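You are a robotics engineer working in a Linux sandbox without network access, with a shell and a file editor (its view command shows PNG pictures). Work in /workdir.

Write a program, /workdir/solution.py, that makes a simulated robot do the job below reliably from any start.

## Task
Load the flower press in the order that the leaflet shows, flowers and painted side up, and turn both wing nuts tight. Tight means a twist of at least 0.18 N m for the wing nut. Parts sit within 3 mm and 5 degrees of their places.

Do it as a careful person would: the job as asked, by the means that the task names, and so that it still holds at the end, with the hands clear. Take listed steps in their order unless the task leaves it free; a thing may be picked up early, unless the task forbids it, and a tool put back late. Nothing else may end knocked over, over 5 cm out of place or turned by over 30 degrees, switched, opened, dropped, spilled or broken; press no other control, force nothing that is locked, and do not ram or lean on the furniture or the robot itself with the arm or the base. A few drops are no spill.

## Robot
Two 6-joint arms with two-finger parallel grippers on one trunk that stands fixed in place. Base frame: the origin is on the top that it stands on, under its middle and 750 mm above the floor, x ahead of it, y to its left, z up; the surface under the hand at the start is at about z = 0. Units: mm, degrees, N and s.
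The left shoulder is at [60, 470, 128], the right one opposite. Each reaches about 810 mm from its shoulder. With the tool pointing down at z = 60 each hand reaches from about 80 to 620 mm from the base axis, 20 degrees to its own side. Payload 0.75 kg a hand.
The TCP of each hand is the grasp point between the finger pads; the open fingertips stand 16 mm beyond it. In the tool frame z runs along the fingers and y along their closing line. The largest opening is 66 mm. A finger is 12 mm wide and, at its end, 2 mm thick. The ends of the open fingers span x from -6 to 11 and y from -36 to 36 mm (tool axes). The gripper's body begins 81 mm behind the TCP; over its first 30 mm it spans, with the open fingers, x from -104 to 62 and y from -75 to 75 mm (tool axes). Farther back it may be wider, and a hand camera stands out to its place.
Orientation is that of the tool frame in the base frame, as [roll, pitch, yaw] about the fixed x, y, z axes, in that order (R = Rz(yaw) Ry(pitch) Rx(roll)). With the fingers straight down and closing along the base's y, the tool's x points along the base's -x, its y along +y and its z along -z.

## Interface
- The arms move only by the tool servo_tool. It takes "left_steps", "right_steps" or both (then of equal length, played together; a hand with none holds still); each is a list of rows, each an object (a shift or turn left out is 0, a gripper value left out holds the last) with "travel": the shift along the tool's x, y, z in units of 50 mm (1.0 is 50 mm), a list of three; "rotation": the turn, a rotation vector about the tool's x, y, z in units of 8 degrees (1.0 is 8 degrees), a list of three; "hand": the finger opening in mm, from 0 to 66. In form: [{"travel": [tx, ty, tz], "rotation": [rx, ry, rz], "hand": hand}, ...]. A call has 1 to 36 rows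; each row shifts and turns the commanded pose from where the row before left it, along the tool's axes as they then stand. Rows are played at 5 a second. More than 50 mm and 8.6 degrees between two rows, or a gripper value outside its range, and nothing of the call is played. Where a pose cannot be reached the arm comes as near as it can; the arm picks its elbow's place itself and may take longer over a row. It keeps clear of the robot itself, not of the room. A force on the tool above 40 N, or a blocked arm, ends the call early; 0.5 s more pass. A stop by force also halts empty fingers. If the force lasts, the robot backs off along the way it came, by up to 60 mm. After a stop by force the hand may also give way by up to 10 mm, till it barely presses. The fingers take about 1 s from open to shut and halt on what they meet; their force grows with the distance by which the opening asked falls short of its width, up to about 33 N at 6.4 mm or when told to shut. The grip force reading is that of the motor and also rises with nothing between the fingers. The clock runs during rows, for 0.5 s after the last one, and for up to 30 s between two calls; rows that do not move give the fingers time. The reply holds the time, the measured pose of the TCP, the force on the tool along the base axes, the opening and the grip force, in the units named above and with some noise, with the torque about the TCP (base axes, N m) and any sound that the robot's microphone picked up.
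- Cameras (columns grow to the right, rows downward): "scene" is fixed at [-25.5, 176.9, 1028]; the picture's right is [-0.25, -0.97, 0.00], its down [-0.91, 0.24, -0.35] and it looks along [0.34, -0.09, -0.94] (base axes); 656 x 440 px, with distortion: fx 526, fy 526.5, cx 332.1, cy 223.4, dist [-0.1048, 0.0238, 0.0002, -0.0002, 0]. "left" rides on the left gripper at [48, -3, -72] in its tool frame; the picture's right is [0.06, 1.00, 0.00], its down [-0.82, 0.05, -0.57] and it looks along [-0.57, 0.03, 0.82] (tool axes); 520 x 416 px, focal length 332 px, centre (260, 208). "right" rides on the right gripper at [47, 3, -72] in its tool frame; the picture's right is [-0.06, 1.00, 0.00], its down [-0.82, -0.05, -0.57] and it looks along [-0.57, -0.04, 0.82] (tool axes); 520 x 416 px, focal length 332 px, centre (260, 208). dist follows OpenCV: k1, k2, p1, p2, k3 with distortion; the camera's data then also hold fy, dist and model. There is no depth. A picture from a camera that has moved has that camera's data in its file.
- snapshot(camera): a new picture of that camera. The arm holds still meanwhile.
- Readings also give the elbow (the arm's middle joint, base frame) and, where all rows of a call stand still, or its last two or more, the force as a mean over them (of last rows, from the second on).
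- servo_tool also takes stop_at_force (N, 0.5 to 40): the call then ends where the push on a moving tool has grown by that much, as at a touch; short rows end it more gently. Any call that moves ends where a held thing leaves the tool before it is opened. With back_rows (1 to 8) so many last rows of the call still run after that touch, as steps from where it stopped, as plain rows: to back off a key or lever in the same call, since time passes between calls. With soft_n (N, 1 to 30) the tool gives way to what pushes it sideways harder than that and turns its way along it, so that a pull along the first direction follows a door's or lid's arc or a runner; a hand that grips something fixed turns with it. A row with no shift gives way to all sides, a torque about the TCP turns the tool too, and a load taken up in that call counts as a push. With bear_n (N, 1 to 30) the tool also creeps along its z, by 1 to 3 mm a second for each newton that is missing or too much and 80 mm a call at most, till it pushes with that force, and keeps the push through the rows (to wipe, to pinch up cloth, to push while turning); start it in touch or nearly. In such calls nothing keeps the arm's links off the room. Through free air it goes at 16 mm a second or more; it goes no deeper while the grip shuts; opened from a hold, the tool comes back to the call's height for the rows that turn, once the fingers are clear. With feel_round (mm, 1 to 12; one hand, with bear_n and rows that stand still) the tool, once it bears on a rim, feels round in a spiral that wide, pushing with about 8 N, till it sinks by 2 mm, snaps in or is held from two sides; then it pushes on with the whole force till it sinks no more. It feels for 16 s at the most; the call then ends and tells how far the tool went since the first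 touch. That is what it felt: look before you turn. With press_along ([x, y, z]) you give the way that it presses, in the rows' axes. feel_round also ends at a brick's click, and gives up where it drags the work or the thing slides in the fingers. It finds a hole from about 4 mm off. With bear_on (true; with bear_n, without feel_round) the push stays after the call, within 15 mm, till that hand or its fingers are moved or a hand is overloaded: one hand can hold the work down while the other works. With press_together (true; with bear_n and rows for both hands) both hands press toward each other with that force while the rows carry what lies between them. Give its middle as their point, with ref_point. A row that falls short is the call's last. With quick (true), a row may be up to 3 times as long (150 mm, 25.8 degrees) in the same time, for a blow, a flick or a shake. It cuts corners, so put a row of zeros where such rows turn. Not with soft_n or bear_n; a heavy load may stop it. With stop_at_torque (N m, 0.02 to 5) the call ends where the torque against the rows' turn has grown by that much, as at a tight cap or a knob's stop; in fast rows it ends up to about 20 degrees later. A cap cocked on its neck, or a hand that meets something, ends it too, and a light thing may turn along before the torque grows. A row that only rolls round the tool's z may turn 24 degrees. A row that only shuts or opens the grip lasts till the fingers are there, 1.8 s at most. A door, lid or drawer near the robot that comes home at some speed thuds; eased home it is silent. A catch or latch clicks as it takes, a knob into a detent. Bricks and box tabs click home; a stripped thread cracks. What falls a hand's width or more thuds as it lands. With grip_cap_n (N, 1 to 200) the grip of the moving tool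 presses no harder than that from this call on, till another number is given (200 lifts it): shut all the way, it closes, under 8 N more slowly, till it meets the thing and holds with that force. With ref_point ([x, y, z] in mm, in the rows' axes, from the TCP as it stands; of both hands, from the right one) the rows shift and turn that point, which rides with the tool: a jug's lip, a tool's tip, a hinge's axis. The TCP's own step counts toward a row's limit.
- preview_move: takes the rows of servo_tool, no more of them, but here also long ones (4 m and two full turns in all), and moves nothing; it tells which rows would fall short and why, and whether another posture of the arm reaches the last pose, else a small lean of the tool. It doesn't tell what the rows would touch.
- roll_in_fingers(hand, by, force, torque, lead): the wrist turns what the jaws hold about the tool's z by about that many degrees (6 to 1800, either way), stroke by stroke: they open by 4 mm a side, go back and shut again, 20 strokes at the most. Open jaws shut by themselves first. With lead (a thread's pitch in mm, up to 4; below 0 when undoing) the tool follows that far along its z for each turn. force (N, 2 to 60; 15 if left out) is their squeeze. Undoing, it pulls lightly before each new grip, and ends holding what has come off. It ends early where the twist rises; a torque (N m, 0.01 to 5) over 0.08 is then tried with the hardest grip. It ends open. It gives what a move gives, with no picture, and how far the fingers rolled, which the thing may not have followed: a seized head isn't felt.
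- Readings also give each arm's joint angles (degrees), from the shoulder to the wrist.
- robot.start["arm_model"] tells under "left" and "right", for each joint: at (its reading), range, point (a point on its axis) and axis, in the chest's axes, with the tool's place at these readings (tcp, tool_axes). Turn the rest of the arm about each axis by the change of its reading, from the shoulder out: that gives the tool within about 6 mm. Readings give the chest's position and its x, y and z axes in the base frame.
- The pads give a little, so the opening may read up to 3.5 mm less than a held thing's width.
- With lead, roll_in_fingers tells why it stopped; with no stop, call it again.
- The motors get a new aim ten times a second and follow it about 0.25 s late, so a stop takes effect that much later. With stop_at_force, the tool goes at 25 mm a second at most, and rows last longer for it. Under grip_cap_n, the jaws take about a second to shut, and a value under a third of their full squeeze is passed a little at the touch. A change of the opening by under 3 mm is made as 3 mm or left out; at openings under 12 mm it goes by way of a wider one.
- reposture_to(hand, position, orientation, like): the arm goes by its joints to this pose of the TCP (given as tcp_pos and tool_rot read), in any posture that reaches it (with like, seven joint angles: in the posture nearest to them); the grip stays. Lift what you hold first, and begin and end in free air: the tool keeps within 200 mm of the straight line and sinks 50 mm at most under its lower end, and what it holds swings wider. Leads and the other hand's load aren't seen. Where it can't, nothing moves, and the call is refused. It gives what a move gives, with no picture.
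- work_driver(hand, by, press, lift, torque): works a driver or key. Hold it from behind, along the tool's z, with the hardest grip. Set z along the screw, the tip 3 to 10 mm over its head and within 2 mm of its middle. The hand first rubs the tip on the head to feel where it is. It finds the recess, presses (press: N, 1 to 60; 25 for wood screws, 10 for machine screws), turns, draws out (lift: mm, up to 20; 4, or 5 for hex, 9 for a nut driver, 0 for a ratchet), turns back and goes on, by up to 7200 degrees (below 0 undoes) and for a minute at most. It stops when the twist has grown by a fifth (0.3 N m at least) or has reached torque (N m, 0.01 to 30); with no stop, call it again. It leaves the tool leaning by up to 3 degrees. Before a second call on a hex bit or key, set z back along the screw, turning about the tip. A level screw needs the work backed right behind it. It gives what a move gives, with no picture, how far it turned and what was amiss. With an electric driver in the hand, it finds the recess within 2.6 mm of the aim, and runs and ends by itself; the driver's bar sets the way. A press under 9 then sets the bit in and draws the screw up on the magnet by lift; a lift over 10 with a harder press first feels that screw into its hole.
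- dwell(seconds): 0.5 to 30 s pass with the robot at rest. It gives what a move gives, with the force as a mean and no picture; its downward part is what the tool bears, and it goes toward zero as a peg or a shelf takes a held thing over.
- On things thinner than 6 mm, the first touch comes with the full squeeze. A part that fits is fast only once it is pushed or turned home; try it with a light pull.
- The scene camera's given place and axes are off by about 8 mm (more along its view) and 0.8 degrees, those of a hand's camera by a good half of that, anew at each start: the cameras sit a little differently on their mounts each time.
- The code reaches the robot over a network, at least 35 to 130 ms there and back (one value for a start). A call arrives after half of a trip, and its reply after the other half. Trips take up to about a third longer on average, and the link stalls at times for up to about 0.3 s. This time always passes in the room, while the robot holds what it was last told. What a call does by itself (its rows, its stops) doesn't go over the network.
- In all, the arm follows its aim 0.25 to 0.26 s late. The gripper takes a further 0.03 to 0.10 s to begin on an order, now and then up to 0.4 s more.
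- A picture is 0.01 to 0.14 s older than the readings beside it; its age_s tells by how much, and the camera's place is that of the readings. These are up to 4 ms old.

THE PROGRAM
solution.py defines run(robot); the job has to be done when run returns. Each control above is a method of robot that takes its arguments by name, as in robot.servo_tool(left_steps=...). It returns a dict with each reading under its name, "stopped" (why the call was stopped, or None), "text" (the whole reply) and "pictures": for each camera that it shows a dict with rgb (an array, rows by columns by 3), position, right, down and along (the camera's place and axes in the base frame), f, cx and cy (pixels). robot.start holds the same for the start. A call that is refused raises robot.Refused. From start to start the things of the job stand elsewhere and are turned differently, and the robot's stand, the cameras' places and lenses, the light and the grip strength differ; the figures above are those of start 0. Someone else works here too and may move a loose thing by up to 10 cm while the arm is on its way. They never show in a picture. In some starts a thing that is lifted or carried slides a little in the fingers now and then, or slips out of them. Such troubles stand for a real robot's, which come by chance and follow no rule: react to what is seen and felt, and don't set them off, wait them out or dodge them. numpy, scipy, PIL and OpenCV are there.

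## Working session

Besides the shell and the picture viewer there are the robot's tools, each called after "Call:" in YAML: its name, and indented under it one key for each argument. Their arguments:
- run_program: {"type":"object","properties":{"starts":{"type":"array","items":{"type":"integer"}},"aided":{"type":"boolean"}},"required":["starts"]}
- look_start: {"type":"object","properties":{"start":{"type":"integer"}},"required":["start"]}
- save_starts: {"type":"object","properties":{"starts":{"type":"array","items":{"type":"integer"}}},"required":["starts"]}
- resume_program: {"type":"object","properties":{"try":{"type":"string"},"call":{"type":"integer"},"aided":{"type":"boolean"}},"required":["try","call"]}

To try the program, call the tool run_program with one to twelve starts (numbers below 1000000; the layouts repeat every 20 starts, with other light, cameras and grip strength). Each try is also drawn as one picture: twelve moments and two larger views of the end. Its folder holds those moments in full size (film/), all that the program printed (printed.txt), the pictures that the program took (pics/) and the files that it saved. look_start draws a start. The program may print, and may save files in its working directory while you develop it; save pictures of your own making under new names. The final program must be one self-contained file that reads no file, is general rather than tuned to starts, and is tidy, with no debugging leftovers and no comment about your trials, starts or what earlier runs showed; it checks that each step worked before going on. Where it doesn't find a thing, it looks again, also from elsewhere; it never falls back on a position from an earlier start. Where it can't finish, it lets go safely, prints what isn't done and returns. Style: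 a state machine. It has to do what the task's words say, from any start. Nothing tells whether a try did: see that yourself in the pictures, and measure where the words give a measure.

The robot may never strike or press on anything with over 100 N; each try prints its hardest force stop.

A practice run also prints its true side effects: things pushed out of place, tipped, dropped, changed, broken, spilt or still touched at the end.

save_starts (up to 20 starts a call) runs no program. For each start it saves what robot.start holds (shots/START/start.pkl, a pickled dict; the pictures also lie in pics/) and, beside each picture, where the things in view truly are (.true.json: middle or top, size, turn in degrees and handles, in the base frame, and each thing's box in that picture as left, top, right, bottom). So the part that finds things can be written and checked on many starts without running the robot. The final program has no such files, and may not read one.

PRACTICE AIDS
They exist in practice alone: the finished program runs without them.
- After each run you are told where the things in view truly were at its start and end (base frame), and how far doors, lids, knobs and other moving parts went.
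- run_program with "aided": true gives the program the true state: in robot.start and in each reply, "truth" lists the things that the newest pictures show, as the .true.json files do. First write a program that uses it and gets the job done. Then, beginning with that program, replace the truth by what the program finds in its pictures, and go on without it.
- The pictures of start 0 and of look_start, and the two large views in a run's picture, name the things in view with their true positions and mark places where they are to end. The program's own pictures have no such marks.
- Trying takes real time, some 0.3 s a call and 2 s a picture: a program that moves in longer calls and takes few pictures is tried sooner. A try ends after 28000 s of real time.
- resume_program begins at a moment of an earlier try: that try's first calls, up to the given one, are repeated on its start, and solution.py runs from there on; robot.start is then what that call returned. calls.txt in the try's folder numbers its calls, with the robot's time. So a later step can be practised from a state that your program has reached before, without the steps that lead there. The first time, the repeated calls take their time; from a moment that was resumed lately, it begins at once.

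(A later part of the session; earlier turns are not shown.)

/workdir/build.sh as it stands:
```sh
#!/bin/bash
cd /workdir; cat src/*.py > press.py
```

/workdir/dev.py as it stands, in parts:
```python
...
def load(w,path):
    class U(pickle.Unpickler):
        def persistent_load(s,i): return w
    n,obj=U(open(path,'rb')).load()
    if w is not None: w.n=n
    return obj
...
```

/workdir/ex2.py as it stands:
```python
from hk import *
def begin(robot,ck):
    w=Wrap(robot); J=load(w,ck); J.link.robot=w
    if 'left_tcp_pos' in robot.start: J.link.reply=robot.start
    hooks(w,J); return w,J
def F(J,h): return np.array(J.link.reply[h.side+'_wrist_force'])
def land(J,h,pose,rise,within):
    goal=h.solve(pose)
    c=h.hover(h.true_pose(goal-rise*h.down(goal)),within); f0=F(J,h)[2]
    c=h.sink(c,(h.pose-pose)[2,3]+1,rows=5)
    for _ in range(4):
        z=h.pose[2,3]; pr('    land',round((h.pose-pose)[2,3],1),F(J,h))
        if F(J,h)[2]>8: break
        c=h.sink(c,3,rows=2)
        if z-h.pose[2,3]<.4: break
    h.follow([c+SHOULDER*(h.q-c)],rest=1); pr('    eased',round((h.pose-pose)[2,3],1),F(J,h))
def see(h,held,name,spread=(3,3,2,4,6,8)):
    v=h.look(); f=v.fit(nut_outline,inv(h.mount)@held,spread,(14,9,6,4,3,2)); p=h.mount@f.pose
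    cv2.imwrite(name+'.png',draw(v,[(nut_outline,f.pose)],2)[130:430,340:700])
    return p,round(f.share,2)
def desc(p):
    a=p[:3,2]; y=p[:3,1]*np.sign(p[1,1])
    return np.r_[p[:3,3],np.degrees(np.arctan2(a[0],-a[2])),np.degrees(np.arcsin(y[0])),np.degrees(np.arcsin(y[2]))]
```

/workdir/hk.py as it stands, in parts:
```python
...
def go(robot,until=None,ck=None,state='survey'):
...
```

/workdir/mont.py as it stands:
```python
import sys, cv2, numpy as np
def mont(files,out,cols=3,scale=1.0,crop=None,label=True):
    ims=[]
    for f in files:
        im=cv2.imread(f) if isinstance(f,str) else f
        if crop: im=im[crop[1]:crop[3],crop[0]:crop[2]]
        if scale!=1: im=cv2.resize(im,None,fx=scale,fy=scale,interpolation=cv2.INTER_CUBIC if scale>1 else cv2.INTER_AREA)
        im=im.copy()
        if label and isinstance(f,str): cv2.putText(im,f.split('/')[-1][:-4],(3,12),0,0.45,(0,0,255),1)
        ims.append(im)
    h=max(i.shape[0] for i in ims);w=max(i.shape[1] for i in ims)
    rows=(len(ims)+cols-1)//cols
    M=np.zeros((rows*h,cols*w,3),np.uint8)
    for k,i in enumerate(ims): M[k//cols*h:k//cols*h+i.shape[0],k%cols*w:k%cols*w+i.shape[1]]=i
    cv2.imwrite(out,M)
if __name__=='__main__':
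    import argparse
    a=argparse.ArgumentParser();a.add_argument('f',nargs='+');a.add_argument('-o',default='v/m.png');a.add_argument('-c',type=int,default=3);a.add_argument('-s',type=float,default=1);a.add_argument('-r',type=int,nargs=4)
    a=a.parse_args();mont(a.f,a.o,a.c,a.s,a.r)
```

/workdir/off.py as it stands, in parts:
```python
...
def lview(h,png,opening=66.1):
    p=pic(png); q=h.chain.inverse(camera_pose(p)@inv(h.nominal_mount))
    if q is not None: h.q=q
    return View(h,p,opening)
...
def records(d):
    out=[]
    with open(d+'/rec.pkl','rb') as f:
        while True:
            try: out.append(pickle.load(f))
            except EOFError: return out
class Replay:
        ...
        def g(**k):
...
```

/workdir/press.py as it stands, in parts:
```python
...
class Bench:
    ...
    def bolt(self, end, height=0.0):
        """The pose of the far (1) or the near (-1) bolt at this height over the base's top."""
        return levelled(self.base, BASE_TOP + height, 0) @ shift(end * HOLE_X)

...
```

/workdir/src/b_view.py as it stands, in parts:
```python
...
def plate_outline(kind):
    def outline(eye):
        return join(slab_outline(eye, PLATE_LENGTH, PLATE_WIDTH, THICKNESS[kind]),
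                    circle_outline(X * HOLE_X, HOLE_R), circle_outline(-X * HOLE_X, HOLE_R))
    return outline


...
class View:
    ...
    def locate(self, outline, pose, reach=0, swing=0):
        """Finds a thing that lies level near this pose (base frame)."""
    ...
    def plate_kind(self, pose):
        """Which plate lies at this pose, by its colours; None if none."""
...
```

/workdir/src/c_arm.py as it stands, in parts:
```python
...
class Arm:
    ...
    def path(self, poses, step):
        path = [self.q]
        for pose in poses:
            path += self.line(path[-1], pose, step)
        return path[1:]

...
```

```bash
cd /workdir && cat src/g_nuts.py src/h_states.py; cat solution.py | head -5
```

```text
    # Wing nuts

    def view_nut(self, hand, spot):
        """The fit of a loose nut near a spot, measured from two sides."""
        views = [hand.view_from(spot, hand.outward(spot), 170, pitch) for pitch in (-10, 22)]
        views = [view for view in views[::-1] if view]
        near = [seen for view in views[:1] for seen in view.brass_spots() if np.linalg.norm((seen - spot)[:2]) < 30]
        fit = locate_nut(views, views[0].nut_guesses(near[0]) if near else [])
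        self.hook("nut", hand, fit, views)
        return fit

    def grasp_nut(self, nut, yaw, pitch):
        """The tool pose in which the middle of the pads meets the wing tips, with the fingertips near the floor."""
        pose = pointing_down((0, 0, 0), yaw, pitch)
        if tilt(nut) < 30:
            return shift(*nut[:3, 3] + Z * 4) @ pose
        pad = apply(pointing_down((0, 0, 0), 0, pitch), FINGER)
        lowest = pad[:, 2].argmin()
        level = pad[lowest, 2] + nut[2, 3] - apply(nut, np.vstack(nut_bodies()))[:, 2].min()
        edges = [np.interp(level, side[:, 2], side[:, 0]) for side in (pad[lowest::-1], pad[lowest:])]
        return shift(*nut[:3, 3] - rot(Z * yaw) @ [np.mean(edges), 0, level]) @ pose

    def pick_nut(self, hand, nut, yaw, pitch=0.0):
        """Takes a nut by its wing tips; returns its pose in the tool's frame."""
        grasp = self.grasp_nut(nut, yaw, pitch)
        hand.travel(shift(z=25) @ grasp, height=70, step=25, hand=56.0, rest=2)
        view = hand.look()
        fit = view.fit(nut_outline, inv(view.camera) @ nut, (4, 4, 4, 3, 3, 3), (14, 9, 6, 4, 3, 2))
        self.hook("before", hand, view, fit, nut)
        if fit.good(0.6, 25):
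            move = shift(*(view.camera @ fit.pose - nut)[:3, 3])
            nut, grasp = move @ nut, move @ grasp
        if tilt(nut) < 30:
            hand.hover(grasp, (1.2, 2, 2))
        else:
            hand.touch_down(shift(z=-1.5) @ grasp, 18, (1.5, 2, 5))
        held = inv(hand.pose) @ nut
        hand.take("wing nut", NUT_SPAN - 0.5)
        self.hook("gripped", hand, pitch, held, hand.opening)
        hand.move(shift(z=25) @ grasp, step=10, rest=2)
        view = hand.look()
        fit = view.held("nut", shift(y=-held[1, 3]) @ held, (2, 1, 2, 6, 10, 4))
        self.hook("held", hand, view, fit)
        return fit.pose

    def find_nut(self, hand, others):
        """The pose of a loose nut other than these."""
        tried = [pose[:3, 3] for pose in others + [self.bolt(1), self.bolt(-1)]]
        views = hand.sweep([(370, 420), (540, 400), (540, 260)], 300, 10)
        while True:
            while not self.glints:
                view = next(views, None)
                if view is None:
                    raise Trouble("a wing nut is not to be seen")
                self.glints = [spot for spot in view.brass_spots() if self.link.clear(spot, 0)
                               and np.linalg.norm((spot - hand.chain.shoulder)[:2]) < 600]
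            spot = self.glints.pop(0)
            if all(np.linalg.norm((spot - other)[:2]) > 30 for other in tried):
                fit = self.view_nut(hand, spot)
                if fit.good(0.65, 50) and all(apart(fit.pose, other) > 20 for other in others):
                    return fit.pose
                tried.append(spot)

    def set_nut_down(self, hand, held, spot):
        """Stands a held nut on the table if the hand can lean that far; else lays it ready for a leaning grasp."""
        axis = UPSIDE_DOWN @ held[:3, 2]
        lean = np.degrees(np.arctan2(axis[0], axis[2]))
        pitch = np.clip(-lean, -LEAN_CAMERA_DOWN, LEAN_BRACKET_DOWN)
        if abs(lean + pitch) > 24:
            pitch = np.clip(np.sign(lean) * 90 - lean, -30, 30)
        pose = pointing_down((0, 0, 0), 180 * (lean > 0) if abs(lean + pitch) > 24 else 180 * (pitch > 0), pitch)
        tips = np.vstack([(FINGER + Y * NUT_SPAN / 2) * [1, s, 1] for s in (1, -1)])
        lowest = apply(pose, np.vstack([tips, apply(held, np.vstack(nut_bodies()))]))[:, 2].min()
        pose = shift(*(spot - apply(pose, held[:3, 3])[:2]), -1.5 - lowest) @ pose
        hand.travel(shift(z=25) @ pose, height=90)
        hand.touch_down(pose, 14, (6, 6, 6))
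        self.hook("setdown", hand, lean, pitch, (hand.pose - pose)[:3, 3])
        hand.let_go(56)
        hand.move(shift(z=30) @ pose, step=10)

    def take_nut(self, hand, nut):
        """Picks a nut up, leaning toward its wings if it lies ready for that; returns its pose in the tool's frame."""
        spot = nut[:3, 3]
        if nut[0, 2] < -0.75 and min(apart(nut, shift(*place)) for place in PARKING) < 35:
            return self.pick_nut(hand, nut, along_wings(nut, 0), -min(LEAN_CAMERA_DOWN, tilt(nut) - 38))
        yaws = [along_wings(nut, hand.outward(spot) + swing) for swing in (0, 75, -75)]
        for pitch, yaw in itertools.product((0, -8, 8, -16, 16), yaws):
            grasp = self.grasp_nut(nut, yaw, pitch)
            if hand.reaches(grasp) and hand.reaches(shift(z=25) @ grasp):
                return self.pick_nut(hand, nut, yaw, pitch)
        raise Trouble("a wing nut lies out of reach")

    def stand_up(self, hand, nut, place):
        """Brings a nut to a place till it stands upright; returns its pose."""
        for _ in range(6):
            if tilt(nut) < 8:
                return nut
            self.set_nut_down(hand, self.take_nut(hand, nut), np.array(place))
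            fit = self.view_nut(hand, np.r_[place, 8])
            if not fit.good(0.65, 50):
                break
            nut = fit.pose
        raise Trouble("a wing nut does not stand up")

    def hold_press(self, hand, end):
        """Presses the closed fingertips onto the corner of the base at this end."""
        corner = self.bolt(end) @ shift(end * 27, hand.sign * 32)
        pose = corner @ pointing_down((0, 0, 0), -hand.sign * 90, -35) @ shift(*-FINGER[2])
        hand.travel(shift(0, hand.sign * 30, 60) @ pose, height=70, hand=0.0)
        hand.sink(hand.hover(shift(z=8) @ pose, (2, 2, 4)), 22, rows=6)
        self.hook("pressing", hand, pose)
        if abs((hand.pose - pose)[2, 3]) > 6.5:
            raise Trouble("the fingertips have missed the base")

    def nut_on(self, hand, end):
        """Looks from above at the nut on a bolt; returns its pose, or None if there is none."""
        spot = self.bolt(end)[:2, 3]
        for swing in (0, 50):
            hand.travel(pointing_down((*spot, TRAVEL_Z), hand.outward(spot) + swing), hand=50.0, rest=2)
            view = hand.look()
            guesses = [flat(*spot, z, yaw) for yaw in range(0, 180, 12) for z in (BOLT_TOP + 5, BOLT_TOP + 10)]
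            fit = max((triangulate([view], nut_outline, pose, (2, 2, 2, 0.5, 0.5, 8), (9, 6, 4, 3, 2)) for pose in guesses),
                      key=lambda fit: fit.share)
            brass = view.share(view.colour("brass"), fit.pose, 3, NUT_SPAN - 4)[0]
            self.hook("nut", hand, fit, [view], brass)
            if fit.good(0.6, 25) and brass > 0.2:
                return fit.pose
        return None

    def meet_nut(self, hand, nut):
        """Lines the open fingers up with the wing tips of a nut on its bolt; returns the nut's pose."""
        for count in range(5):
            x, y, z = (inv(hand.pose) @ nut)[:3, 3]
            if z > 15 or np.hypot(x, y) > 3.6:
                if z < 15:
                    hand.back_out(nut[2, 3] + TIP_Z + 12)
                grasp = pointing_down(nut[:3, 3] + Z * NUT_DEPTH, heading(levelled(nut, 0, hand.outward(nut[:3, 3]) + 10)))
                hand.touch_down(grasp, TIP_Z + 8 - NUT_DEPTH, (1.5, 1.5, 5))
            elif z > NUT_DEPTH + 2.5:
                hand.sink(hand.command, z - NUT_DEPTH + count, rows=2)
            elif z < NUT_DEPTH - 3.5:
                hand.rise(hand.command, NUT_DEPTH - z - 1)
            view = hand.look()
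            fit = view.held("nut", inv(hand.pose) @ levelled(nut, nut[2, 3], heading(hand.pose) + 180), (2, 2, 1.5, 1, 1, 8))
            self.hook("meet", hand, view, fit)
            if not fit.good(0.6, 25):
                raise Trouble("the nut is not between the fingers")
            nut, (x, y, z) = hand.pose @ fit.pose, fit.pose[:3, 3]
            if np.hypot(x, y) < 3.6 and NUT_DEPTH - 4.5 < z < NUT_DEPTH + 3.5:
                return nut
        raise Trouble("the fingers do not line up with the nut")

    def stroke_nut(self, hand, nut, end):
        """Turns a nut through one stroke of the wrist; returns its new pose, and whether it is tight."""
        error = wrap(heading(hand.pose) - heading(nut), 180)
        sweep, turned, twists = 150 - hand.q[5] - error, 0.0, [0.0]
        gripping = hand.roll(error) + [{"hand": 0.0}]
        if self.turned[end] + sweep < FREE_RUN:
            turned = sweep
            stopped = hand.play(gripping + hand.roll(sweep), stop_at_torque=0.3)
        else:
            stopped = hand.play(gripping)
            while not stopped and hand.opening > 25 and twists[-1] < TIGHT and turned < sweep + 10 * (twists[-1] > 0.15):
                step = np.clip((TIGHT + 0.04 - twists[-1]) / 0.014, 7, 23)
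                stopped, turned = hand.play(hand.roll(step, 24)), turned + step
                twists.append(self.link.reply[hand.side + "_wrist_torque"][2])
        held = hand.opening > 25
        self.hook("stroke", hand, self.turned[end], turned, twists, stopped, hand.opening)
        self.turned[end] = max(self.turned[end] + turned, FREE_RUN * bool(stopped))
        if stopped or not held:
            raise Trouble("the grip on the nut was lost")
        tight = twists[-1] >= TIGHT
        hand.play([{"hand": 48.0}] + ([{}, {}] if tight else hand.roll(-180)))
        return nut @ flat(0, 0, -turned / 360 * PITCH, -turned), tight


# ---------------------------------------------------------------- the state machine

class Job(Bench):
    """Each state is a method that does one step, checks it, and returns the next state."""

    def __init__(self, robot):
        super().__init__(robot)
        self.parts, self.loose, self.standing = None, [-1, 1], []
        self.studied, self.released = None, None

    def run(self, state):
        troubles = collections.Counter()
        while state:
            try:
                self.hook("state", None, state.__name__, self)
                state = state()
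            except (Trouble, self.link.robot.Refused) as trouble:
                print(f"{state.__name__}: {trouble}")
                self.hook("trouble", None, state.__name__, trouble)
                stage = (len(self.parts or ()), len(self.standing), len(self.loose))
                troubles[stage] += 1
                self.clear_hands()
                state = None if troubles[stage] > 5 else self.check_base if self.parts is not None else self.survey
        self.clear_hands()
        print("Not done: " + ", ".join(self.undone()) if self.undone() else "The press is loaded and tight.")

    def clear_hands(self):
        """Lets go safely, and takes both hands away from the work."""
        for hand in self.hands[::-1]:
            for step in (hand.empty, hand.stand_by):
                try:
                    step()
                except (Trouble, self.link.robot.Refused) as trouble:
                    print(f"clearing the {hand.side} hand: {trouble}")

    def undone(self):
        if self.parts is None:
            return ["everything"]
        return ([f"fit a {kind}" for kind, _ in self.parts] + ["tighten a nut" for _ in self.loose]
                + ["put the press back"] * (self.home is not None and not self.base_near(self.home, 25, 15)))

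    def next_step(self):
        if len(self.standing) < sum(kind == "nut" for kind, _ in self.parts):
            return self.ready_nut
        if self.parts:
            return self.fit_nut if self.parts[0][0] == "nut" else self.fit_part
        return self.tighten if self.loose else self.put_back

    def survey(self):
        seen = []
        for hand in self.hands:
            self.use(hand).survey()
            seen.append(self.find_base(hand))
        self.align_arms(seen)
        self.lane = [hand.sign * min(hand.sign * pose[1, 3] - 105 for pose in hand.things.values()) for hand in self.hands]
        return self.read

    def read(self):
        views, middle = [], np.array([630.0, 0, 0])
        for hand, aside in ((self.right, -40), (self.left, 80), (self.right, -90), (self.left, 0), (self.right, 30)):
            place = np.array([300, hand.sign * 50, 200])
            way = middle + Y * aside - place
            self.use(hand).travel(pointing_down(place, np.degrees(np.arctan2(way[1], way[0])), -45), rest=2)
            views.append(hand.look())
            leaflet, score = locate_leaflet(views)
            order = read_leaflet(views, leaflet) if score > 0.6 else None
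            self.hook("leaflet", hand, untwist(leaflet), score, order)
            if score > 0.6:
                self.link.leaflet, middle = leaflet, apply(leaflet, X * 90)
            if order:
                self.parts = [(kind, 0) for kind in order] + list(itertools.product(("spacer", "washer", "nut"), (1, -1)))
                return self.fetch_base
        raise Trouble("the leaflet cannot be read")

    def check_base(self):
        self.find_base(self.left if self.base[1, 3] > 0 else self.right)
        return self.fetch_base if self.parts or self.loose else self.put_back

    def fetch_base(self):
        slack = 1.0 if self.studied is None else 1.7
        for _ in range(8):
            if self.base_near(shift(WORK_X), 13 * slack, 9 * slack):
                return self.study
            if any(self.covered):
                self.slide_press(levelled(shift(WORK_X), BASE_TOP, heading(self.base)))
            else:
                self.drag_base()
        raise Trouble("the base does not come to the work place")

    def study(self):
        if self.parts and (self.studied is None or not self.base_near(self.studied, 25, 12)):
            self.study_base()
            self.studied = self.base
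        return self.next_step()

    def ready_nut(self):
        nut = self.find_nut(self.use(self.right), self.standing)
        place = next(place for place in PARKING if all(apart(other, shift(*place)) > 45 for other in self.standing))
        self.standing.append(self.stand_up(self.right, nut, place))
        return self.next_step()

    def fit_part(self):
        """Fits the next plate, spacer or washer."""
        kind, end = self.parts[0]
        hand = self.left if kind in ("card", "spacer") else self.right
        if self.released is None:
            for hand in (hand, hand.other):
                held = (self.pick_ring if end else self.pick_plate)(self.use(hand), kind)
                if held is not None:
                    break
            else:
                raise Trouble(f"no loose {kind} is to be seen")
            on_tips = self.thread(hand, kind, held, end)
            self.released = kind
            self.release(hand, on_tips, BASE_TOP + self.stack + {"spacer": 1, "washer": 5}.get(kind, -1), 36 if end else OPEN)
        if not self.in_place(self.use(hand), kind, end):
            self.push_home(hand, kind, end)
            if not self.in_place(hand, kind, end):
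                self.released = None
                raise Trouble(f"the {kind} is not in its place")
        if end:
            self.covered[end < 0] += THICKNESS[kind]
        else:
            self.stack += THICKNESS[kind]
        self.parts, self.released = self.parts[1:], None
        return self.next_step()

    def fit_nut(self):
        hand, (kind, end) = self.use(self.right), self.parts[0]
        fit = self.view_nut(hand, apply(self.standing.pop(), Z * NUT_MIDDLE))
        if not fit.good(0.65, 50) or tilt(fit.pose) > 12:
            raise Trouble("a wing nut does not stand where it did")
        held = self.take_nut(hand, fit.pose)
        self.thread(hand, kind, held, end)
        hand.let_go(50)
        hand.back_out()
        if self.nut_on(hand, end) is None:
            raise Trouble("the wing nut is not on its bolt")
        self.covered[end < 0] += THICKNESS[kind]
        self.parts = self.parts[1:]
        return self.next_step()

    def tighten(self):
        hand, end = self.right, self.loose[0]
        if apart(hand.pose, self.bolt(end)) > 30:
            hand.stand_by()
        self.hold_press(hand.other, -end)
        nut = self.nut_on(hand, end)
        if nut is None:
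            self.covered[end < 0] -= THICKNESS["nut"]
            self.parts, self.turned[end] = [("nut", end)], 0.0
            raise Trouble("a wing nut has left its bolt")
        for _ in range(22):
            nut, tight = self.stroke_nut(hand, self.meet_nut(hand, nut), end)
            if tight:
                self.loose.remove(end)
                self.clear_hands()
                return self.check_base
        raise Trouble("a wing nut does not get tight")

    def put_back(self):
        for _ in range(3):
            if self.home is None or self.base_near(self.home, 15, 10):
                return None
            self.slide_press(self.home)
        raise Trouble("the press does not go back to its place")


def run(robot):
    job = Job(robot)
    job.run(job.survey)
import sys; sys.path.insert(0,'/workdir')
from ex2 import *
@guarded
def run(robot):
    w,J=begin(robot,'/workdir/runs/034_start13/ck_flat.pkl'); h=J.right
```

```bash
cd /workdir && ./build.sh && cat > solution.py <<'EOF'
import sys; sys.path.insert(0,'/workdir')
from hk import *
def run(robot):
    go(robot, lambda s,J: s=='fit_nut', ck='/workdir/runs/033_start13/ck_204.pkl', state='fit_part')
EOF
ls runs | tail -8
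```

```text
032_start13
032_start15
033_start0
033_start12
033_start13
033_start15
034_start13
035_start13
```

Call:
resume_program:
  try: "033_start13"
  call: 204
  aided: true

```text
start 13: the program ran to its end; ended at 905 s after 260 calls; force stops 1, the hardest at 48 N; side effects: none; picture: runs/036_start13/film.png
truly, at the start (base frame, mm): flower press base middle [339.0, 128.0, 41.0], turned 20.0 degrees; corrugated card middle [245.0, 320.0, 16.0], turned -89.0 degrees; lavender blotter middle [395.0, -220.0, 16.0], turned -91.0 degrees; corrugated card middle [319.0, 320.0, 16.0], turned -89.0 degrees; fern blotter middle [245.0, -220.0, 16.0], turned -90.0 degrees; corrugated card middle [395.0, 320.0, 16.0], turned -91.0 degrees; daisy blotter middle [319.0, -220.0, 16.0], turned -89.0 degrees; corrugated card middle [469.0, 320.0, 16.0], turned -91.0 degrees; painted top board middle [469.0, -220.0, 19.0], turned -90.0 degrees; bobbin spacer middle [297.0, 450.0, 12.0], turned -90.0 degrees; washer middle [247.0, -350.0, 15.0], turned -90.0 degrees; bobbin spacer middle [374.0, 500.0, 7.0], turned -114.0 degrees; washer middle [302.0, -350.0, 15.0], turned -90.0 degrees; wing nut middle [396.0, -340.0, 12.0], turned -171.0 degrees; wing nut middle [607.0, -357.0, 6.0], turned -57.0 degrees; blotter tray middle [357.0, -255.0, 9.0], turned -90.0 degrees
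truly, at the end (base frame, mm): flower press base middle [273.0, 12.0, 41.0], turned 3.0 degrees; corrugated card middle [274.0, 12.0, 18.0], turned 3.0 degrees; lavender blotter middle [388.0, -235.0, 16.0], turned -92.0 degrees; corrugated card middle [274.0, 12.0, 22.0], turned 3.0 degrees; fern blotter middle [238.0, -232.0, 16.0], turned -91.0 degrees; corrugated card middle [274.0, 11.0, 26.0], turned 4.0 degrees; daisy blotter middle [312.0, -234.0, 16.0], turned -90.0 degrees; corrugated card middle [274.0, 11.0, 30.0], turned 3.0 degrees; painted top board middle [462.0, -237.0, 19.0], turned -91.0 degrees; bobbin spacer middle [292.0, 444.0, 12.0], turned -89.0 degrees; washer middle [238.0, -362.0, 15.0], turned -91.0 degrees; washer middle [293.0, -363.0, 15.0], turned -91.0 degrees; wing nut middle [120.0, -262.0, 10.0], turned -80.0 degrees; wing nut middle [122.0, -176.0, 10.0], turned 93.0 degrees; blotter tray middle [350.0, -269.0, 9.0], turned -91.0 degrees; card tray middle [354.0, 350.0, 7.0], turned -89.0 degrees
fit_part: the card is not in its place
fit_part: the card is not in its place
fit_part: the card is not in its place
fit_part: the card is not in its place
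fit_part: no loose card is to be seen
fit_part: no loose card is to be seen
Not done: fit a card, fit a lavender, fit a card, fit a fern, fit a card, fit a daisy, fit a card, fit a board, fit a spacer, fit a spacer, fit a washer, fit a washer, fit a nut, fit a nut, tighten a nut, tighten a nut, put the press back
```

```bash
cd /workdir && cat runs/036_start13/out.txt | cut -c1-220 | head -70; cat off.py; ls runs/036_start13/pics | head -5
```

```text
STATE fit_part ('card', 0) t 0 call 204 real 0 [274.89   2.83   3.28] [([276.0, 6.0, 41.0], 4.0, 0)]
  plate [244.45 318.11  18.02 -88.48   0.02] [-0.64  0.67  0.02] 0.96 113.0 card
  close [ 0.46 -0.38 -0.32] 1.0 90.0
  hover 455 [-0.45 -0.39  0.89  0.17] held [-2.27 -0.31  3.78  0.25  0.22  0.59]
  end [25.09 16.92] 0.75 64.0 [-3.43 -0.79  4.75  0.23  2.39  0.75]
  laid card [ 0.31 -0.64  0.55] 0.57 52.0 card
  laid card [-1.26 -0.82  0.92] 0.53 73.0 card
  laid card [-0.5  -1.07  0.73] 0.65 65.0 card
  laid card [ 0.55 -0.51  0.53] 0.7 40.0 card
  laid card [-0.63 -0.75  1.22] 0.54 75.0 card
  laid card [-1.94 -1.29 -0.04] 0.59 58.0 card
TROUBLE 491 call 243 fit_part the card is not in its place None
STATE check_base ('card', 0) t 496 call 246 real 95 [275.21   4.43   3.37] [([275.0, 7.0, 41.0], 3.0, 0)]
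STATE fetch_base ('card', 0) t 498 call 248 real 98 [274.3    3.96   3.03] [([275.0, 7.0, 41.0], 3.0, 0)]
STATE study ('card', 0) t 498 call 248 real 98 [274.3    3.96   3.03] [([275.0, 7.0, 41.0], 3.0, 0)]
STATE fit_part ('card', 0) t 498 call 248 real 98 [274.3    3.96   3.03] [([275.0, 7.0, 41.0], 3.0, 0)]
  plate [319.95 313.39  18.16 -89.09   0.05] [ 1.   -4.16  0.16] 0.98 122.0 card
  close [ 0.4  -0.06 -0.05] 1.0 90.0
  hover 532 [ 0.49 -0.24 -0.85  0.01] held [ 0.26 -0.34  3.51  0.17 -0.04  0.54]
  end [25.18 22.88] 0.78 64.0 [ 0.64 -0.37  5.96  0.08 -0.09  0.32]
  laid card [3.45 1.03 0.13] 0.47 44.0 card
  laid card [1.42 0.3  0.41] 0.47 65.0 card
  laid card [-2.54 -0.96  0.53] 0.53 52.0 card
  laid card [2.54 1.82 0.13] 0.47 28.0 card
  laid card [ 1.65 -0.28  0.19] 0.45 63.0 card
  laid card [-4.27  0.26  0.2 ] 0.5 49.0 card
TROUBLE 570 call 284 fit_part the card is not in its place None
STATE check_base ('card', 0) t 575 call 287 real 190 [274.63   5.48   3.16] [([274.0, 9.0, 41.0], 3.0, 0)]
STATE fetch_base ('card', 0) t 578 call 289 real 193 [272.65   5.52   2.73] [([274.0, 9.0, 41.0], 3.0, 0)]
STATE study ('card', 0) t 578 call 289 real 193 [272.65   5.52   2.73] [([274.0, 9.0, 41.0], 3.0, 0)]
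STATE fit_part ('card', 0) t 578 call 289 real 193 [272.65   5.52   2.73] [([274.0, 9.0, 41.0], 3.0, 0)]
  plate [398.89 312.7   18.64 -89.65   0.05] [ 3.94 -5.06  0.64] 0.98 122.0 card
  close [0.29 0.2  0.48] 1.0 89.0
  hover 614 [-0.03  0.87  3.29 -0.16] held [ 3.68 -0.36  3.63  0.23  0.1   0.27]
  end [20.07 18.31] 0.92 73.0 [ 3.97 -0.4   3.19  0.13 -0.31  0.33]
  laid card [8.81 1.54 0.  ] 0.41 39.0 card
  laid card [-1.96 -0.13  0.41] 0.43 59.0 card
  laid card [-3.42 -0.96  0.01] 0.51 49.0 card
  laid card [7.16 0.79 0.14] 0.44 26.0 card
  laid card [-1.68 -0.31  0.45] 0.46 62.0 card
  laid card [-3.45 -1.37  0.1 ] 0.54 53.0 card
TROUBLE 653 call 326 fit_part the card is not in its place None
STATE check_base ('card', 0) t 659 call 329 real 282 [273.06   6.94   2.84] [([274.0, 10.0, 41.0], 3.0, 0)]
STATE fetch_base ('card', 0) t 661 call 331 real 284 [272.38   6.48   2.84] [([274.0, 10.0, 41.0], 3.0, 0)]
STATE study ('card', 0) t 661 call 331 real 284 [272.38   6.48   2.84] [([274.0, 10.0, 41.0], 3.0, 0)]
STATE fit_part ('card', 0) t 661 call 331 real 284 [272.38   6.48   2.84] [([274.0, 10.0, 41.0], 3.0, 0)]
  plate [469.88 313.35  19.04 -90.47   0.05] [ 0.59 -4.44  1.04] 1.0 125.0 card
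  close [-0.02  0.3   1.02] 1.0 89.0
  hover 705 [-0.39  1.41  4.31 -0.24] held [ 4.54 -0.37  8.34  0.04 -0.48  0.29]
  end [20.69 17.  ] 0.84 68.0 [ 4.34 -0.54  7.32  0.01  0.5   0.52]
  laid card [ 4.28  4.04 -0.04] 0.38 35.0 card
  laid card [-2.36  2.11  0.02] 0.35 47.0 card
  laid card [-4.39  0.75  0.08] 0.47 47.0 card
  laid card [7.77 2.93 0.12] 0.34 20.0 card
  laid card [ 6.41  1.61 -0.12] 0.35 49.0 card
  laid card [-5.2  -0.11  0.01] 0.47 47.0 card
TROUBLE 740 call 369 fit_part the card is not in its place None
STATE check_base ('card', 0) t 746 call 372 real 384 [273.04   7.93   2.85] [([273.0, 12.0, 41.0], 3.0, 0)]
STATE fetch_base ('card', 0) t 748 call 374 real 386 [272.31   8.57   3.09] [([273.0, 12.0, 41.0], 3.0, 0)]
STATE study ('card', 0) t 748 call 374 real 386 [272.31   8.57   3.09] [([273.0, 12.0, 41.0], 3.0, 0)]
STATE fit_part ('card', 0) t 748 call 374 real 386 [272.31   8.57   3.09] [([273.0, 12.0, 41.0], 3.0, 0)]
  plate [ 247.24   26.06    4.33 -176.98    0.01] [-3.84 -8.66  0.09] 0.47 58.0 card
TROUBLE 815 call 413 fit_part no loose card is to be seen None
STATE check_base ('card', 0) t 820 call 416 real 454 [272.31   8.57   3.09] [([273.0, 12.0, 41.0], 3.0, 0)]
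STATE fetch_base ('card', 0) t 823 call 418 real 456 [272.2    8.4    3.07] [([273.0, 12.0, 41.0], 3.0, 0)]
STATE study ('card', 0) t 823 call 418 real 456 [272.2    8.4    3.07] [([273.0, 12.0, 41.0], 3.0, 0)]
STATE fit_part ('card', 0) t 823 call 418 real 456 [272.2    8.4    3.07] [([273.0, 12.0, 41.0], 3.0, 0)]
  plate [ 295.66   -7.04    4.61 -176.79    0.01] [-2.56  8.65  0.04] 0.35 44.0 card
  plate [ 247.45   25.93    4.31 -176.97    0.01] [-3.82 -8.63  0.1 ] 0.48 57.0 card
TROUBLE 897 call 459 fit_part no loose card is to be seen None
"""offline helpers"""
import pickle, time, json, glob, numpy as np, cv2
import press as P
from press import *
from dev import load, draw, xyh
from mont import mont
np.set_printoptions(precision=2,suppress=True,linewidth=170)
class FakeRobot:
    def __init__(s,start): s.start=start
def pic(png):
    d=json.load(open(png[:-4]+'.json')); d['rgb']=cv2.imread(png)[...,::-1].copy(); return d
def lview(h,png,opening=66.1):
    p=pic(png); q=h.chain.inverse(camera_pose(p)@inv(h.nominal_mount))
    if q is not None: h.q=q
    return View(h,p,opening)
def last(): return sorted(glob.glob('/workdir/runs/*'))[-1]

class End(BaseException): pass
def records(d):
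    out=[]
    with open(d+'/rec.pkl','rb') as f:
        while True:
            try: out.append(pickle.load(f))
            except EOFError: return out
class Replay:
    """gives back the recorded replies of a run, with its pictures"""
    class Refused(Exception): pass
    def __init__(s,d,n0=0):
        s.start=pickle.load(open(d+'/start.pkl','rb')); s.recs=records(d); s.i=0; s.n=n0; s.truth=s.start.get('truth'); s.t=0
        pngs=[p for p in sorted(glob.glob(d+'/pics/*.png'))]
        ns=sum(r[0]=='snapshot' for r in s.recs); s.pngs=pngs[len(pngs)-ns:]; s.k=0
    def __getattr__(s,name):
        def g(**k):
            if s.i>=len(s.recs): raise End('recording over')
            n,a,r=s.recs[s.i]; s.i+=1; s.n+=1
            if n!=name: raise End(f'diverged at {s.n}: {name} for {n}')
            if isinstance(r,str): raise s.Refused(r)
            if name=='snapshot':
                s.png=s.pngs[s.k]; s.k+=1
                r['pictures'][a['camera']]['rgb']=cv2.imread(s.png)[...,::-1].copy()
            if r.get('truth'): s.truth=r['truth']
            s.t=r.get('time_s',s.t)
            return r
        return g
244_right.json
244_right.png
249_left.json
249_left.png
251_left.json
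```

```bash
cd /workdir && ls runs/036_start13/pics/*.png | head -24 | xargs -n1 basename | tr '\n' ' '; cat mont.py | head -30; grep -n snapshot runs/036_start13/calls.txt | sed -n 1,5p; tail -3 runs/036_start13/calls.txt
```

```text
244_right.png 249_left.png 251_left.png 257_left.png 258_right.png 267_left.png 271_left.png 274_left.png 276_left.png 282_left.png 284_left.png 286_left.png 292_left.png 294_left.png 296_left.png 302_left.png 303_right.png 310_left.png 314_left.png 316_left.png 318_left.png 326_left.png 328_left.png 330_left.png import sys, cv2, numpy as np
def mont(files,out,cols=3,scale=1.0,crop=None,label=True):
    ims=[]
    for f in files:
        im=cv2.imread(f) if isinstance(f,str) else f
        if crop: im=im[crop[1]:crop[3],crop[0]:crop[2]]
        if scale!=1: im=cv2.resize(im,None,fx=scale,fy=scale,interpolation=cv2.INTER_CUBIC if scale>1 else cv2.INTER_AREA)
        im=im.copy()
        if label and isinstance(f,str): cv2.putText(im,f.split('/')[-1][:-4],(3,12),0,0.45,(0,0,255),1)
        ims.append(im)
    h=max(i.shape[0] for i in ims);w=max(i.shape[1] for i in ims)
    rows=(len(ims)+cols-1)//cols
    M=np.zeros((rows*h,cols*w,3),np.uint8)
    for k,i in enumerate(ims): M[k//cols*h:k//cols*h+i.shape[0],k%cols*w:k%cols*w+i.shape[1]]=i
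    cv2.imwrite(out,M)
if __name__=='__main__':
    import argparse
    a=argparse.ArgumentParser();a.add_argument('f',nargs='+');a.add_argument('-o',default='v/m.png');a.add_argument('-c',type=int,default=3);a.add_argument('-s',type=float,default=1);a.add_argument('-r',type=int,nargs=4)
    a=a.parse_args();mont(a.f,a.o,a.c,a.s,a.r)
3:3 6.2 s snapshot
5:5 9.1 s snapshot
7:7 13.2 s snapshot
9:9 18.9 s snapshot
11:11 23.2 s snapshot
462 902.5 s servo_tool
463 903.8 s servo_tool
464 905.0 s servo_tool
```

```bash
cd /workdir/runs/036_start13/pics && python3 /workdir/mont.py 271_left.png 274_left.png 276_left.png 314_left.png 316_left.png 318_left.png -o /workdir/v/m.png -c 3 -s 0.8
```

```text
(no output)
```

View /workdir/v/m.png

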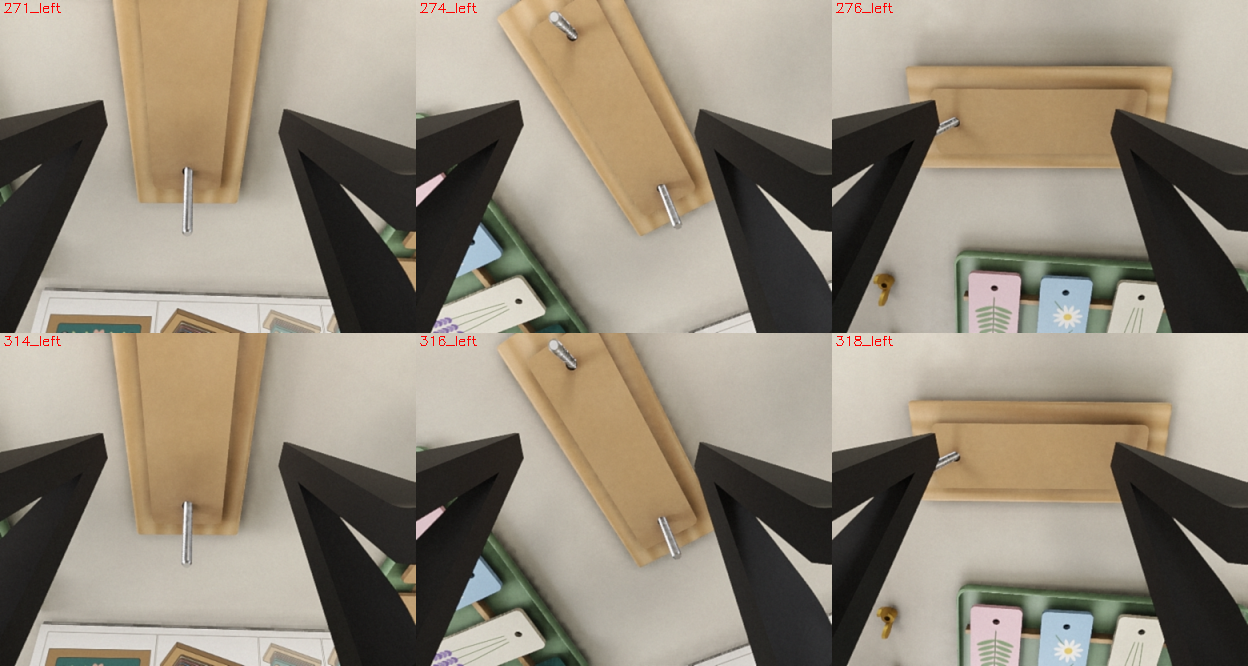

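```bash
cd /workdir && cat > t22.py <<'EOF'
from off import *
import sys
for d,ck in (('033_start13',204),('033_start0',68),('033_start15',93),('033_start12',93)):
    J=load(None,f'runs/{d}/ck_{ck}.pkl')
    R=records('runs/'+d); pngs=sorted(glob.glob(f'runs/{d}/pics/*.png')); sn=[(i+1,r) for i,r in enumerate(R) if r[0]=='snapshot']
    pngs=pngs[len(pngs)-len(sn):]
    st=[int(x.split('_')[-1][:-4]) for x in glob.glob(f'runs/{d}/ck_*.pkl')]
    first=min(c for c in st if load(None,f'runs/{d}/ck_{c}.pkl').studied is not None)
    for (i,r),png in zip(sn,pngs):
        if first-22<i<=first:
            h=J.left if r[1]['camera']=='left' else J.right
            v=lview(h,png); pose=J.bolt(0,4)
            f=v.locate(plate_outline('card'),pose,6,2); g=v.locate(plate_outline('card'),pose)
            print(d,i,h.side,round(f.share,2),f.count,(f.pose-pose)[:3,3],'|',round(g.share,2),g.count,v.plate_kind(pose))
EOF
python3 t22.py; sed -n 280,300p src/b_view.py
```

```text
033_start13 60 left 0.28 37.0 [-0.04  0.56  0.03] | 0.28 37.0 card
033_start13 62 left 0.23 33.0 [ 0.33  0.48 -0.14] | 0.23 33.0 card
033_start13 64 left 0.2 23.0 [ 0.38  2.56 -0.08] | 0.17 20.0 card
033_start13 66 left 0.26 38.0 [0.39 4.3  0.07] | 0.22 31.0 card
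033_start13 68 left 0.21 30.0 [0.   0.91 0.02] | 0.21 30.0 card
033_start13 70 left 0.53 77.0 [ 4.08 -8.99  0.08] | 0.28 40.0 None
033_start13 72 right 0.27 39.0 [ 0.17  1.8  -0.16] | 0.29 41.0 card
033_start13 74 right 0.34 49.0 [-5.76  5.77  0.02] | 0.27 39.0 card
033_start13 76 right 0.26 38.0 [-1.07  3.18  0.14] | 0.22 31.0 card
033_start13 78 right 0.22 32.0 [0.03 2.09 0.14] | 0.23 33.0 card
033_start13 80 right 0.37 53.0 [0.2  6.25 0.23] | 0.35 50.0 card
033_start0 47 right 0.42 60.0 [ 0.41  1.41 -0.18] | 0.44 63.0 card
033_start0 50 left 0.33 42.0 [ 0.29 -0.59  0.06] | 0.33 42.0 card
033_start0 52 left 0.26 38.0 [ 0.27 -0.1   0.  ] | 0.26 38.0 card
033_start0 54 left 0.3 43.0 [-0.59  2.58 -0.25] | 0.24 35.0 card
033_start0 56 left 0.17 25.0 [ 0.21 -0.38 -0.21] | 0.17 25.0 card
033_start0 58 left 0.28 40.0 [ 0.8   1.67 -0.02] | 0.28 40.0 None
033_start0 60 right 0.27 36.0 [ 1.21 -1.47  0.37] | 0.43 57.0 card
033_start0 62 right 0.39 52.0 [ 0.07  1.45 -0.2 ] | 0.34 46.0 card
033_start0 64 right 0.29 42.0 [ 0.07  0.78 -0.01] | 0.3 43.0 card
033_start0 66 right 0.19 27.0 [ 0.22 -2.2  -0.1 ] | 0.33 48.0 card
033_start0 68 right 0.46 66.0 [-2.    6.7   0.18] | 0.4 57.0 card
033_start15 73 left 0.24 34.0 [-1.85  0.89 -0.01] | 0.24 34.0 card
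033_start15 75 left 0.23 29.0 [-0.33 -0.87 -0.12] | 0.23 29.0 card
033_start15 77 left 0.21 26.0 [-0.31 -0.81  0.12] | 0.21 26.0 card
033_start15 79 left 0.21 30.0 [-1.61 -0.98 -0.14] | 0.19 28.0 card
033_start15 81 left 0.11 16.0 [-0.53 -0.61 -0.05] | 0.11 16.0 card
033_start15 83 left 0.32 46.0 [-0.01  2.66  0.02] | 0.32 46.0 card
033_start15 85 right 0.38 49.0 [-1.   -0.07  0.03] | 0.38 49.0 card
033_start15 87 right 0.35 40.0 [-0.52  0.09  0.46] | 0.35 40.0 card
033_start15 89 right 0.41 59.0 [-0.95  0.31 -0.36] | 0.36 52.0 card
033_start15 91 right 0.45 65.0 [0.46 0.5  0.48] | 0.45 65.0 card
033_start15 93 right 0.51 74.0 [-1.09  1.43 -0.03] | 0.52 75.0 card
033_start12 73 left 0.27 36.0 [-0.11 -0.04  0.02] | 0.27 36.0 card
033_start12 75 left 0.26 37.0 [ 0.3  -0.44 -0.08] | 0.26 37.0 card
033_start12 77 left 0.23 29.0 [-0.2   0.12 -0.22] | 0.23 29.0 card
033_start12 79 left 0.23 33.0 [-0.79 -0.25 -0.3 ] | 0.22 31.0 card
033_start12 81 left 0.21 30.0 [-0.11 -0.49  0.18] | 0.21 30.0 card
033_start12 83 left 0.29 42.0 [ 0.61  2.19 -0.04] | 0.26 38.0 None
033_start12 85 right 0.25 34.0 [ 0.26  0.25 -0.33] | 0.25 34.0 card
033_start12 87 right 0.29 37.0 [-0.08  0.1   0.01] | 0.29 37.0 card
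033_start12 89 right 0.22 31.0 [-1.22  0.47 -0.07] | 0.22 31.0 card
033_start12 91 right 0.22 32.0 [-0.38  0.37 -0.15] | 0.22 32.0 card
033_start12 93 right 0.38 55.0 [-0.8   4.9   0.14] | 0.35 50.0 card

    def slide(self, outline, pose, reach, swing, step=2.0):
        """Tries shifts and turns of a pose (camera frame) within its own plane for the best-matching edges."""
        points, pixels, across = self.trace(outline, pose)
        if len(points) < 10:
            return pose
        grid = np.arange(-reach, reach + 0.01, step)
        offsets = np.array([(x, y, 0) for x in grid for y in grid])
        best = (-1, pose)
        for angle in np.arange(-swing, swing + 0.01, step):
            tried = self.project(apply(pose, apply(turn(Z, angle), points) + offsets[:, None]))
            span = across * max(1.5, 0.6 * step * self.f / pose[2, 3])
            jump = np.linalg.norm(self.sample(self.lab, tried + span) - self.sample(self.lab, tried - span), axis=2)
            score = (np.minimum(jump, 14) * self.sees(tried)).sum(1)
            if score.max() > best[0]:
                best = (score.max(), pose @ shift(*offsets[score.argmax()]) @ turn(Z, angle))
        return best[1]

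    def fit(self, outline, pose, spread, reaches=(6, 4, 3, 2, 2), prior=None):
        """Refines a pose given in the camera's frame."""
        return fit_outline([(self, np.eye(4))], outline, pose, spread, reaches, prior)
```

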